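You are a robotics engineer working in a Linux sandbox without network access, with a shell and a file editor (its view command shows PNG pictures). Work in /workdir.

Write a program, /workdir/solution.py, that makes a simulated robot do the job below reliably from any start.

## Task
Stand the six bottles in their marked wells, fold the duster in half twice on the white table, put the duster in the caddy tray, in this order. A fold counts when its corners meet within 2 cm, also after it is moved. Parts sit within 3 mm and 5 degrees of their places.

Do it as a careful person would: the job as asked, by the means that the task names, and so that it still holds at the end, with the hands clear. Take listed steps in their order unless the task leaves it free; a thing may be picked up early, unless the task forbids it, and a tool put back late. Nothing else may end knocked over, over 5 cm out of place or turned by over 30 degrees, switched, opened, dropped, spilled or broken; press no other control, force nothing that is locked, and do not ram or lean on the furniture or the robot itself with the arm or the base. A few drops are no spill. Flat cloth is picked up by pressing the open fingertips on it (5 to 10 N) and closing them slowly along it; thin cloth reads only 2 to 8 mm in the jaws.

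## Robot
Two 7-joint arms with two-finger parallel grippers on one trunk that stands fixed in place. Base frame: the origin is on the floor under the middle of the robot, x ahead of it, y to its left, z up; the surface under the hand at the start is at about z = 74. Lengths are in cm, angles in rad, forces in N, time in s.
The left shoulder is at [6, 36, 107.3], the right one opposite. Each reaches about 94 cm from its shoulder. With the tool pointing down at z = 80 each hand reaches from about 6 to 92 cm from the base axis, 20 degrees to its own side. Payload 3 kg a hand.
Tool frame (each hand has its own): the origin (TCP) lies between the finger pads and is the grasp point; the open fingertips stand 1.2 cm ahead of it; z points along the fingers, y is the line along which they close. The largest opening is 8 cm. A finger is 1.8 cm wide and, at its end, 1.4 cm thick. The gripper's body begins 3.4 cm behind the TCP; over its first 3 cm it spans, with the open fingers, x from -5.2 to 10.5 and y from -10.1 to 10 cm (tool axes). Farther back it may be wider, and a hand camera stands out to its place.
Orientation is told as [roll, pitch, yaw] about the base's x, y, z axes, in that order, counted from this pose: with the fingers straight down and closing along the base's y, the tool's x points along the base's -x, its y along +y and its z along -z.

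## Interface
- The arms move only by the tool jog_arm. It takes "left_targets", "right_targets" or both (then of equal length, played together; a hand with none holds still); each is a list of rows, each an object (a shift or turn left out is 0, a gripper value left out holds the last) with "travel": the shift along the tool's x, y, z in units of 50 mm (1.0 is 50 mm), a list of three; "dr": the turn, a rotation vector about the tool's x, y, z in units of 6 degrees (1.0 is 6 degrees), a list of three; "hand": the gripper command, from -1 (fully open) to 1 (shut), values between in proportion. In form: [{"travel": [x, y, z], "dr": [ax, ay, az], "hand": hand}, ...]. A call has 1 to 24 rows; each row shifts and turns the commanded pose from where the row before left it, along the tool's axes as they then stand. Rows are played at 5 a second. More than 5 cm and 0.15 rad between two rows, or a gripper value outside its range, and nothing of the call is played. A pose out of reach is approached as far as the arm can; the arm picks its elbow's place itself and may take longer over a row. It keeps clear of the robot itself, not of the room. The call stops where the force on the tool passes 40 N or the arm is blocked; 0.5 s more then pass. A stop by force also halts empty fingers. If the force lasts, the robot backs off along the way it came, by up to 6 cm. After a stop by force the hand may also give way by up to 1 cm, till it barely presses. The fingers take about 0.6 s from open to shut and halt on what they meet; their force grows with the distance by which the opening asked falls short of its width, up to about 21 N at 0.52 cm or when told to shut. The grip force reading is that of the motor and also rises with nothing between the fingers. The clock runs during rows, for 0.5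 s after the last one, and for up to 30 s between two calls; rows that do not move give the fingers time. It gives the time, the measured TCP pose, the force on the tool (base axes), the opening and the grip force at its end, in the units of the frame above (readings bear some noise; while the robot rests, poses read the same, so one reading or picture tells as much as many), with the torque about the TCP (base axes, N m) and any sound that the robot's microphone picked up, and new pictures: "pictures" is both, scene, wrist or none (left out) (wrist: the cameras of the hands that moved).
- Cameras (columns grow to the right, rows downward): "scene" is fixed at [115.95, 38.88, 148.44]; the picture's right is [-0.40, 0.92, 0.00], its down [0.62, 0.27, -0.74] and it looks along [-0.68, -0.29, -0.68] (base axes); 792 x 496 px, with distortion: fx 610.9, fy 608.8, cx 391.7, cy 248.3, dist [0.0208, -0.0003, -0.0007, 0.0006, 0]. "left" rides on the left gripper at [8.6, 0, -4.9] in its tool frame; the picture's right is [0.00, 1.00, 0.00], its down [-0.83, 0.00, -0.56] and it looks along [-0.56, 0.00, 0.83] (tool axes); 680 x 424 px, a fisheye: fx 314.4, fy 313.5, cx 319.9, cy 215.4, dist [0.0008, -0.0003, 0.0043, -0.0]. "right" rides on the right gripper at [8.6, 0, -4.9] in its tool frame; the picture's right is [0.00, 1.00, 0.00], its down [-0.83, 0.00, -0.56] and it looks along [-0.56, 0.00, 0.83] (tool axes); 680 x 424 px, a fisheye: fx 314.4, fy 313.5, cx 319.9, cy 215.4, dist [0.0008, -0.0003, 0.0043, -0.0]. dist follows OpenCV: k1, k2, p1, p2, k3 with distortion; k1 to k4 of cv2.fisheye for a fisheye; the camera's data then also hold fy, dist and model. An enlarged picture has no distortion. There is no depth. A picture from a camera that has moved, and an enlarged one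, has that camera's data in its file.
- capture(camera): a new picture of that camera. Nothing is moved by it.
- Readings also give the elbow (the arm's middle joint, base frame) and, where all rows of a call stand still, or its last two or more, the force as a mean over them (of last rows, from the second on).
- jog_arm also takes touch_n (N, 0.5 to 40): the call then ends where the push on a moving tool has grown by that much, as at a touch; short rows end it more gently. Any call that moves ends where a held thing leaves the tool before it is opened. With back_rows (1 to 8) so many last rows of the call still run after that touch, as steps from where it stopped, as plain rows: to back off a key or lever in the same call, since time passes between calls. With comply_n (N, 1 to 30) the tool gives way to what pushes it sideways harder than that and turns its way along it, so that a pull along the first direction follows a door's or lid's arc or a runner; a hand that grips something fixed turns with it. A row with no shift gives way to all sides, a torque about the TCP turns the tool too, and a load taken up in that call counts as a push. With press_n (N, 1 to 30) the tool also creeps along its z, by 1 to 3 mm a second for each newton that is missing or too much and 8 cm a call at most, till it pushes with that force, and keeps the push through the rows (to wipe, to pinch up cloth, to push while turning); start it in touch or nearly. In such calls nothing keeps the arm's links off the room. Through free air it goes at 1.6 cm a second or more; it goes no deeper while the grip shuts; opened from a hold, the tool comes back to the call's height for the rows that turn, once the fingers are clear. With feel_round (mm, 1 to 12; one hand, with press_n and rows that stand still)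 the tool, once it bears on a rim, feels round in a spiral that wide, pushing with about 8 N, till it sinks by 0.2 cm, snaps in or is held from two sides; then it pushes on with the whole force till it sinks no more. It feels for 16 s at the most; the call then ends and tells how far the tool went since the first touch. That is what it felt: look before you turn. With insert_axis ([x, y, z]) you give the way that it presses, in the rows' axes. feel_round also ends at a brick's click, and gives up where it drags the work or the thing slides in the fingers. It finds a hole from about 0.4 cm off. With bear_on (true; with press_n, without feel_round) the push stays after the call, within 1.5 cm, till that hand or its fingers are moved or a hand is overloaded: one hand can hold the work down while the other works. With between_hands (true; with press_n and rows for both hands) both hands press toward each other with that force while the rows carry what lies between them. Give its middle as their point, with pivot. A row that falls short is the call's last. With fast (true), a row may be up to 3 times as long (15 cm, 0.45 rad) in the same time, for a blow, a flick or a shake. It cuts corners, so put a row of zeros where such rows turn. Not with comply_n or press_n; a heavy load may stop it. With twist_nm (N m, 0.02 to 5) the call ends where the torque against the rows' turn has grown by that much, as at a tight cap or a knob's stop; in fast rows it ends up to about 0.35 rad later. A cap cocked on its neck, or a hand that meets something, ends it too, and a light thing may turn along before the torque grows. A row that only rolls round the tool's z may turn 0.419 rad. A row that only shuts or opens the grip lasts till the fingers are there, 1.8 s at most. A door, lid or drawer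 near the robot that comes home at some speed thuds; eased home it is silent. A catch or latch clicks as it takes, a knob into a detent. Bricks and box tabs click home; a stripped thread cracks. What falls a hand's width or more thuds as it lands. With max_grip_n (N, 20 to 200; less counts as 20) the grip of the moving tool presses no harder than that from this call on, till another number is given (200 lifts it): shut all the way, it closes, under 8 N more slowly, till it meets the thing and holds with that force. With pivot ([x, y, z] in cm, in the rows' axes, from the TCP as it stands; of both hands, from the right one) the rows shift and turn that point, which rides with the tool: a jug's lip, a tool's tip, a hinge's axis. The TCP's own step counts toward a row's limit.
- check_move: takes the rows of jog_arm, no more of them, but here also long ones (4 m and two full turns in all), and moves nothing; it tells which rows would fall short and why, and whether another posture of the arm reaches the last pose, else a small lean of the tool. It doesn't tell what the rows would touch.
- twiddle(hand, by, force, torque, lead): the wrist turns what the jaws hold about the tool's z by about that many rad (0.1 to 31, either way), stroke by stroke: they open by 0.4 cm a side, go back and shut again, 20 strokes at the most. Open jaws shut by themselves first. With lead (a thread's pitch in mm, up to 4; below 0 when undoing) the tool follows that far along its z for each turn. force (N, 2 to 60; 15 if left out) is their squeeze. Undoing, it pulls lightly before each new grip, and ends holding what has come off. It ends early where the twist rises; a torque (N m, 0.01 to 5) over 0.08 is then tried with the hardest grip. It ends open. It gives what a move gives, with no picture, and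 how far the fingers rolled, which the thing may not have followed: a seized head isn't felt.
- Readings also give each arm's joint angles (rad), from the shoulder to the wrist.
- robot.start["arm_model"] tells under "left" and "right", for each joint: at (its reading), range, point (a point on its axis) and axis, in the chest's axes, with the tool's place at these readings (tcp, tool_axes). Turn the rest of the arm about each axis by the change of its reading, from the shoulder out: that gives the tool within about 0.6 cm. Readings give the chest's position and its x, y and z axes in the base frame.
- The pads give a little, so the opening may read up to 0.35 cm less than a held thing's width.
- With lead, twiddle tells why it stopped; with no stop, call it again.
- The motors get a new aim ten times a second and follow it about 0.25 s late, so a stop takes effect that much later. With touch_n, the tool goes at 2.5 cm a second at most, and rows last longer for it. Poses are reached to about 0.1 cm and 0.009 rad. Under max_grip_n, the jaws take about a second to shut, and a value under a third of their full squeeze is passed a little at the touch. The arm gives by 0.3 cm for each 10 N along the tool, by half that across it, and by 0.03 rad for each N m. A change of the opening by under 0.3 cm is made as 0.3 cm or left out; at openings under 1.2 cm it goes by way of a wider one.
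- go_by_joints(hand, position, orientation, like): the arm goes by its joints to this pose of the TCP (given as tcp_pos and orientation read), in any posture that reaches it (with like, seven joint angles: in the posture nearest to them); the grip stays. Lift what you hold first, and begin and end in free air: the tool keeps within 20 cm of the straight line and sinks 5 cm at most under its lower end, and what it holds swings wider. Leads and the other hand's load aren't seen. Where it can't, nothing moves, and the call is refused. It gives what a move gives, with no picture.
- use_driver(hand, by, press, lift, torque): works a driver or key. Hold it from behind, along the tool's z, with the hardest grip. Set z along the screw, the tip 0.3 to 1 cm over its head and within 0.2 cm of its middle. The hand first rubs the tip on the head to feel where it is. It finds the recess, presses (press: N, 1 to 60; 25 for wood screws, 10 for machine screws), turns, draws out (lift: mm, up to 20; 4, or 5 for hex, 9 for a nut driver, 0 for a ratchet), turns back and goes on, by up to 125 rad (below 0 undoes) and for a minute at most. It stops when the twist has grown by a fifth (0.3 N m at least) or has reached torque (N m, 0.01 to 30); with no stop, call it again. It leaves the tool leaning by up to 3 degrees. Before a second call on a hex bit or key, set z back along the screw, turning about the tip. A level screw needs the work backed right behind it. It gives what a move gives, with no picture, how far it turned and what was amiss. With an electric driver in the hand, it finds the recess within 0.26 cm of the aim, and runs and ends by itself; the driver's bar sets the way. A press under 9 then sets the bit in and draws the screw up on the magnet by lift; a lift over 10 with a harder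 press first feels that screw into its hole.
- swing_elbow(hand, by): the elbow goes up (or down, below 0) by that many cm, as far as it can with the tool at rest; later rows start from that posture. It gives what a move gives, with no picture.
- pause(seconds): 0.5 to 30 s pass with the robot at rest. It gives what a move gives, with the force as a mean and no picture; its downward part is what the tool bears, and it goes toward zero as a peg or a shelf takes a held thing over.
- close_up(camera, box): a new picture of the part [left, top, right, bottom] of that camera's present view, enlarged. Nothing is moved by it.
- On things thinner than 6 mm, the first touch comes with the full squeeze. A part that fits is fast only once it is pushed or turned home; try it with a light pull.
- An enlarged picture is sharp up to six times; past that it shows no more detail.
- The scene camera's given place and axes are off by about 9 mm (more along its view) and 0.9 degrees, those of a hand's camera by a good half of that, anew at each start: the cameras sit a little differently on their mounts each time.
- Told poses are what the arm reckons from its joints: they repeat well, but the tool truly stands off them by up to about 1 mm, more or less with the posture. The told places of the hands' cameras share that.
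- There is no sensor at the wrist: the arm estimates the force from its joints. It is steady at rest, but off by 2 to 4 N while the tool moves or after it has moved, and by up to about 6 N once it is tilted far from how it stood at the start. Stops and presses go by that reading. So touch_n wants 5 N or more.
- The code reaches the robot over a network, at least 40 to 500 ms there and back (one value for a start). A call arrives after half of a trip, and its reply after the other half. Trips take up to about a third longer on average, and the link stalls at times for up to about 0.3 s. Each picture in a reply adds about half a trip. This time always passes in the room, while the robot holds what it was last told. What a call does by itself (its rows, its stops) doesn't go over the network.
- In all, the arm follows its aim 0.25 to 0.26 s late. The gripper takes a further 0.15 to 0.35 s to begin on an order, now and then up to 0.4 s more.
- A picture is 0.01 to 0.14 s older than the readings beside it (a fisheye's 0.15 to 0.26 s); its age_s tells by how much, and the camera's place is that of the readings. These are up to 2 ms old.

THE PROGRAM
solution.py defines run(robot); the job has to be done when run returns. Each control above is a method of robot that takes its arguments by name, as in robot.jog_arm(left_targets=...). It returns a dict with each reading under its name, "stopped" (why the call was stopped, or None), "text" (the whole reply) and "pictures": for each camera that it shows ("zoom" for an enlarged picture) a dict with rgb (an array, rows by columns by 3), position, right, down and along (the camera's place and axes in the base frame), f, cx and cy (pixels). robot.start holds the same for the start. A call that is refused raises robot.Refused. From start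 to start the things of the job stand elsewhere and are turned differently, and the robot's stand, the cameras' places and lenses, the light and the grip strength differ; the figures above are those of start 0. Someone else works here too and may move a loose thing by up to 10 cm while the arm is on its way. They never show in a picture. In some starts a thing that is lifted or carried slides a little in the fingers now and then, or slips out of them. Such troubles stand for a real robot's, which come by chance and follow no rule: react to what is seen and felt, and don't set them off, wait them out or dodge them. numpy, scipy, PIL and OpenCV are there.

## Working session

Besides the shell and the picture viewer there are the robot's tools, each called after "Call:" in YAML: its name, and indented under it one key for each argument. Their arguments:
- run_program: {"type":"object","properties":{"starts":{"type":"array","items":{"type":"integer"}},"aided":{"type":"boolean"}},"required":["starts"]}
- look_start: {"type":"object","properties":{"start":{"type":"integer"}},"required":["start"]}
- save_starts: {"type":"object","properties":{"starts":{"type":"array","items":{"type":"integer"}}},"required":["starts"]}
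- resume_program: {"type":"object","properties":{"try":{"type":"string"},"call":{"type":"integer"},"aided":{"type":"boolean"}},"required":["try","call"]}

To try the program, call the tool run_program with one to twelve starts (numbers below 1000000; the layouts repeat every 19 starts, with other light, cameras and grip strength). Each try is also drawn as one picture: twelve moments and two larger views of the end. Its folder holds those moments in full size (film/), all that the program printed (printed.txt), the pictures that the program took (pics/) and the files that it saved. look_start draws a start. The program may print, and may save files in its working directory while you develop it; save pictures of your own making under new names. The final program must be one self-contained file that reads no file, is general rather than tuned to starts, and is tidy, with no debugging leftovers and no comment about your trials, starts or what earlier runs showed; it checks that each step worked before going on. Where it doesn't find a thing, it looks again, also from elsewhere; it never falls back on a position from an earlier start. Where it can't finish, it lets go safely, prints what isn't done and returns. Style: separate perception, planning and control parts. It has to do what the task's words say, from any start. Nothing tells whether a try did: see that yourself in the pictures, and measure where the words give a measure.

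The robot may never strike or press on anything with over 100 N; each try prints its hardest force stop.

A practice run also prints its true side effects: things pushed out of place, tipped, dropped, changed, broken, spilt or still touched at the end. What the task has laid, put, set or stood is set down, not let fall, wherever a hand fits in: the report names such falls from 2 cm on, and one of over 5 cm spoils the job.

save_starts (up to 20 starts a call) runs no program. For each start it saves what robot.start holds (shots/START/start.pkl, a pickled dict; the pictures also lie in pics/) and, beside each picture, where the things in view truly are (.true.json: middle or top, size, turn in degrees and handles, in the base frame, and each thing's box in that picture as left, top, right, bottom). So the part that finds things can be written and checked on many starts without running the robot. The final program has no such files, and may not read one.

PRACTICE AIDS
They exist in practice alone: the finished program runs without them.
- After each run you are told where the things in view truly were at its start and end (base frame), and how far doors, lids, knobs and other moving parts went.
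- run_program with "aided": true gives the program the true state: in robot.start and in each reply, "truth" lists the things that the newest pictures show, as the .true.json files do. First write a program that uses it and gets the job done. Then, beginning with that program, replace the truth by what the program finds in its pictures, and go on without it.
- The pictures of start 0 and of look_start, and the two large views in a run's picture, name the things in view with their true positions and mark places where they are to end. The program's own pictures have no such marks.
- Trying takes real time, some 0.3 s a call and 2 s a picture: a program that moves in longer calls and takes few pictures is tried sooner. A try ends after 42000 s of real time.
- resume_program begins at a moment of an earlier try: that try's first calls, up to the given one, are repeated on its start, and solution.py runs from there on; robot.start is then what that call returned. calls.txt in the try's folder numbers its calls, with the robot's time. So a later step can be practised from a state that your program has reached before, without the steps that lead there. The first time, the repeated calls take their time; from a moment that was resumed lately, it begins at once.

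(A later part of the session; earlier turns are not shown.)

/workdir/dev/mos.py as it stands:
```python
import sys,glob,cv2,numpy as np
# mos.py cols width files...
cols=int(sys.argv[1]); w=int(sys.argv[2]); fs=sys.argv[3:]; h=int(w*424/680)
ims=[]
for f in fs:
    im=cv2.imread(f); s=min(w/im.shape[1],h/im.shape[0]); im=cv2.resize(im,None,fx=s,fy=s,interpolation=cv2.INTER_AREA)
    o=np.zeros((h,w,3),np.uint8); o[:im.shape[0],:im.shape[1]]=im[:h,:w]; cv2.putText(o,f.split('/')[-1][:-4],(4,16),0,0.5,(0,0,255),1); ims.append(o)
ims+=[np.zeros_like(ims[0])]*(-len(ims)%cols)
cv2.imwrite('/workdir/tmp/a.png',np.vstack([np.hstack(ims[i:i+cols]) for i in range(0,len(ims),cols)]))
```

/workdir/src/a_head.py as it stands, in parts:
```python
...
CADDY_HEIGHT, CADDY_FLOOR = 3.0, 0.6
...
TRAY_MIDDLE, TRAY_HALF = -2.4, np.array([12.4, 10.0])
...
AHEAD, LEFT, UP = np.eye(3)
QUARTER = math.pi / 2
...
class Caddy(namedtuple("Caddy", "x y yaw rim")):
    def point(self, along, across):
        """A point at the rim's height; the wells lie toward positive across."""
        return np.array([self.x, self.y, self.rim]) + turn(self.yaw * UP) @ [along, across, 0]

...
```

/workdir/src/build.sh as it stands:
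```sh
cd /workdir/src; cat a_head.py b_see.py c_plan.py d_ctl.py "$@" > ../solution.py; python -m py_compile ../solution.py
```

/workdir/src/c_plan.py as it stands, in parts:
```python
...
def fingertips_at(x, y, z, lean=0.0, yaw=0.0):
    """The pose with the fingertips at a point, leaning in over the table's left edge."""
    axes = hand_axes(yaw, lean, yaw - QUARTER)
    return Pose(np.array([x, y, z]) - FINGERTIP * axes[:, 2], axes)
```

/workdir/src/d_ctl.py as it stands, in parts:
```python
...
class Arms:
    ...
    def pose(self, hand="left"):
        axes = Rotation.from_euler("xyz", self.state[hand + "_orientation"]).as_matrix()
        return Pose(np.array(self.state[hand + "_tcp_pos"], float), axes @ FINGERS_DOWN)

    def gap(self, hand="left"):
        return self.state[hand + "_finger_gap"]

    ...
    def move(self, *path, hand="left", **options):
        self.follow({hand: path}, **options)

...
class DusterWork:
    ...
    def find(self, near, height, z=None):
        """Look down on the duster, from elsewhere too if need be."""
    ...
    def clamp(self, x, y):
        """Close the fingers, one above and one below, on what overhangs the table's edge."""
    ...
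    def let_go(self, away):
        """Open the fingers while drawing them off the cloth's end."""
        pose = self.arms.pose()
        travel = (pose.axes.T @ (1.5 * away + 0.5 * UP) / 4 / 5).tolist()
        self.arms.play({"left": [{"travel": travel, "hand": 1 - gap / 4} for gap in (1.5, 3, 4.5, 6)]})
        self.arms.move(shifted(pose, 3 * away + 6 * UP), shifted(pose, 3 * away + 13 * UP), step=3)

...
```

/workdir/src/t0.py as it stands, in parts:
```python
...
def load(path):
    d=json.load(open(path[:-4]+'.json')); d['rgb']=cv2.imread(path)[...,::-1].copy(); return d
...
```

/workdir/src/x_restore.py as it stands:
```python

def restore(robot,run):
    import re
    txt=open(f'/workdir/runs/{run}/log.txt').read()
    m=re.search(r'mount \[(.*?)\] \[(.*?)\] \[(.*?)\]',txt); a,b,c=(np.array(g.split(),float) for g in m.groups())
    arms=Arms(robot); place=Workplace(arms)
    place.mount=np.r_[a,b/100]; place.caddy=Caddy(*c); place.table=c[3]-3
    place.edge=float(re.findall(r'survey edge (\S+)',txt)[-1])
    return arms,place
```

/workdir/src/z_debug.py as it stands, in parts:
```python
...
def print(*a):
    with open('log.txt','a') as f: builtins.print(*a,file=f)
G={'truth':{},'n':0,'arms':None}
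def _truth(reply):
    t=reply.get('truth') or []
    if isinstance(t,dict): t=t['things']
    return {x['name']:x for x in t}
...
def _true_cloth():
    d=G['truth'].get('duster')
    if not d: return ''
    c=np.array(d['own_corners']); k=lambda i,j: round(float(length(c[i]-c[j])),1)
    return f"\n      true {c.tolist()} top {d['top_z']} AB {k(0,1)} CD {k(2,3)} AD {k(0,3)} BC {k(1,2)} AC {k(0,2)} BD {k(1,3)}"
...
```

View /workdir/tmp/a.png

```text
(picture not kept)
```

```bash
cd /workdir; cat > src/x2.py <<'E'

def _zoom(robot,arms,at,size=60):
    p=load_scene(robot)
    l=(np.array(at)-p['position'])@np.array([p['right'],p['down'],p['along']]).T; u,v=p['cx']+p['f']*l[0]/l[2],p['cy']+p['f']*l[1]/l[2]
    r=robot.close_up(camera='scene',box=[int(u-size*1.3),int(v-size*.8),int(u+size*1.3),int(v+size*.8)]); G['truth'].update(_truth(r))
def load_scene(robot):
    import json; return json.load(open(f'/workdir/runs/{RUN}/pics/000_scene.json'))
RUN='032_start37'
def _run(robot):
    arms,place=restore(robot,RUN); w=DusterWork(arms,place); table,edge=place.table,place.edge
    x,y=63.75,edge+0.4
    w.clamp(x,y)
    tray = place.caddy.point(0, TRAY_MIDDLE)
    arms.move(fingertips_at(x, edge + 0.5, table + 4, 1.1), fingertips_at(x, edge, table + 11, 0.4), fingertips_at(x, edge - 2, table + 17), step=2.5)
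    P=lambda ahead,height,lean=0.0: fingertips_at(tray[0] + ahead, tray[1], table + height, lean, QUARTER)
    arms.move(P(36,17),step=2.5)
    for path in ([P(33,14),P(20,7.5,0.5)],[P(8,7,0.5)],[P(-2,6.5,0.5),P(-4.5,4,0.5)]):
        arms.move(*path,step=1.7); _zoom(robot,arms,arms.pose().place+[5,0,-4],65); print(arms.gap(),arms.state['left_joint angles'],_true_cloth())
    w.let_go(-AHEAD)
    w.find(tray, 26, table + CADDY_FLOOR + 0.4); _zoom(robot,arms,tray,60)
E
sh src/build.sh z_debug.py x_restore.py x2.py
```

```text
(no output)
```

Call:
resume_program:
  try: "032_start37"
  call: 155
  aided: true

```text
start 37: the program ran to its end; ended at 315 s after 17 calls; force stops 0; side effects: none; picture: runs/036_start37/film.png
truly, at the start (base frame, cm): wood oil bottle middle [35.3, 22.8, 78.3], turned -145.0 degrees; door cleaner bottle middle [89.7, 25.4, 78.3], turned -65.0 degrees; navy paint bottle middle [66.8, 18.6, 77.8], turned 5.0 degrees; grey paint bottle middle [76.2, 19.0, 77.8], turned 108.0 degrees; cherry stain bottle middle [60.0, 20.1, 78.0], turned -67.0 degrees; wood glue bottle middle [47.2, 23.8, 78.3], turned -175.0 degrees; duster middle [71.3, -0.2, 74.1], its own corners [[83.2, 16.8, 74.1], [54.4, 11.8, 74.2], [59.2, -17.5, 74.1], [88.5, -12.4, 74.2]], 100% lying open; white table top [84.0, -6.0, 74.0], turned -180.0 degrees; caddy tray top [39.5, 0.9, 74.6], turned -180.0 degrees; leaflet middle [57.0, -27.1, 87.3], turned 175.0 degrees; care caddy middle [39.5, 3.3, 75.5], turned -180.0 degrees
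truly, at the end (base frame, cm): wood oil bottle middle [49.6, 13.9, 78.9], turned -146.0 degrees; door cleaner bottle middle [45.1, 13.9, 78.9], turned -64.0 degrees; navy paint bottle middle [40.8, 13.9, 78.4], turned 5.0 degrees; grey paint bottle middle [36.7, 13.8, 78.4], turned 105.0 degrees; cherry stain bottle middle [32.8, 13.9, 78.6], turned -98.0 degrees; wood glue bottle middle [28.7, 13.9, 78.9], turned -175.0 degrees; duster middle [39.4, 1.2, 74.9], its own corners [[46.5, 8.6, 75.0], [45.5, 8.7, 75.3], [45.8, 8.6, 74.7], [46.5, 8.3, 74.8]], 27% lying open; white table top [84.0, -6.0, 74.0], turned -180.0 degrees; caddy tray top [39.5, 0.9, 74.6], turned -180.0 degrees; care caddy middle [39.5, 3.3, 75.5], turned -180.0 degrees; leaflet middle [57.0, -27.1, 87.3], turned 175.0 degrees
truly, parts that move: brown mailer right inner wall turns from 90 (shut) to 0 (open) degrees: 0 at the start, 0 to 0 on the way, 0 at the end; brown mailer right wall top turns from 90 (shut) to 0 (open) degrees: 0 at the start, 0 to 0 on the way, 0 at the end; brown mailer right front ear turns from 90 (shut) to 0 (open) degrees: -0 at the start, -0 to -0 on the way, -0 at the end; brown mailer right outer wall turns from 90 (shut) to 0 (open) degrees: -0 at the start, -0 to -0 on the way, -0 at the end; brown mailer right back ear turns from 90 (shut) to 0 (open) degrees: 0 at the start, 0 to 0 on the way, 0 at the end
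```

```bash
cd /workdir; d=$(ls -d runs/*_start37 | tail -1); cat $d/log.txt; python dev/mos.py 3 480 $(ls $d/pics/*.png)
```

```text
[292] clamped [63.79 29.53 74.57] 0.43 [1.4, 0.2, 3.2]
0.4 [1.354, 0.75, -0.665, 2.108, 0.565, 0.089, 1.915] 
      true [[67.9, 8.9, 74.3], [67.4, 8.8, 74.6], [66.1, 8.8, 74.1], [67.4, 8.5, 74.2]] top 83.4 AB 0.6 CD 1.3 AD 0.6 BC 1.4 AC 1.8 BD 0.5
0.4 [1.766, 0.723, -0.796, 2.356, 0.988, 0.037, 1.756] 
      true [[58.1, 8.3, 74.2], [57.2, 8.4, 74.7], [56.8, 8.4, 74.1], [57.9, 8.0, 74.1]] top 82.8 AB 1.0 CD 1.2 AD 0.4 BC 0.7 AC 1.3 BD 1.0
0.4 [2.117, 0.763, -0.787, 2.501, 1.347, 0.012, 1.724] 
      true [[46.5, 8.6, 75.0], [45.5, 8.7, 75.3], [45.8, 8.6, 74.7], [46.5, 8.3, 74.8]] top 79.8 AB 1.0 CD 0.8 AD 0.4 BC 0.7 AC 0.8 BD 1.2
[314] cloth [[46.3, 8.3], [31.2, 7.0], [32.4, -6.5], [47.3, -6.1]] [15.16 13.55 14.91 14.43] area 215 
      true [[46.5, 8.6, 75.0], [45.5, 8.7, 75.3], [45.8, 8.6, 74.7], [46.5, 8.3, 74.8]] top 76.3 AB 1.0 CD 0.8 AD 0.4 BC 0.7 AC 0.8 BD 1.2
```

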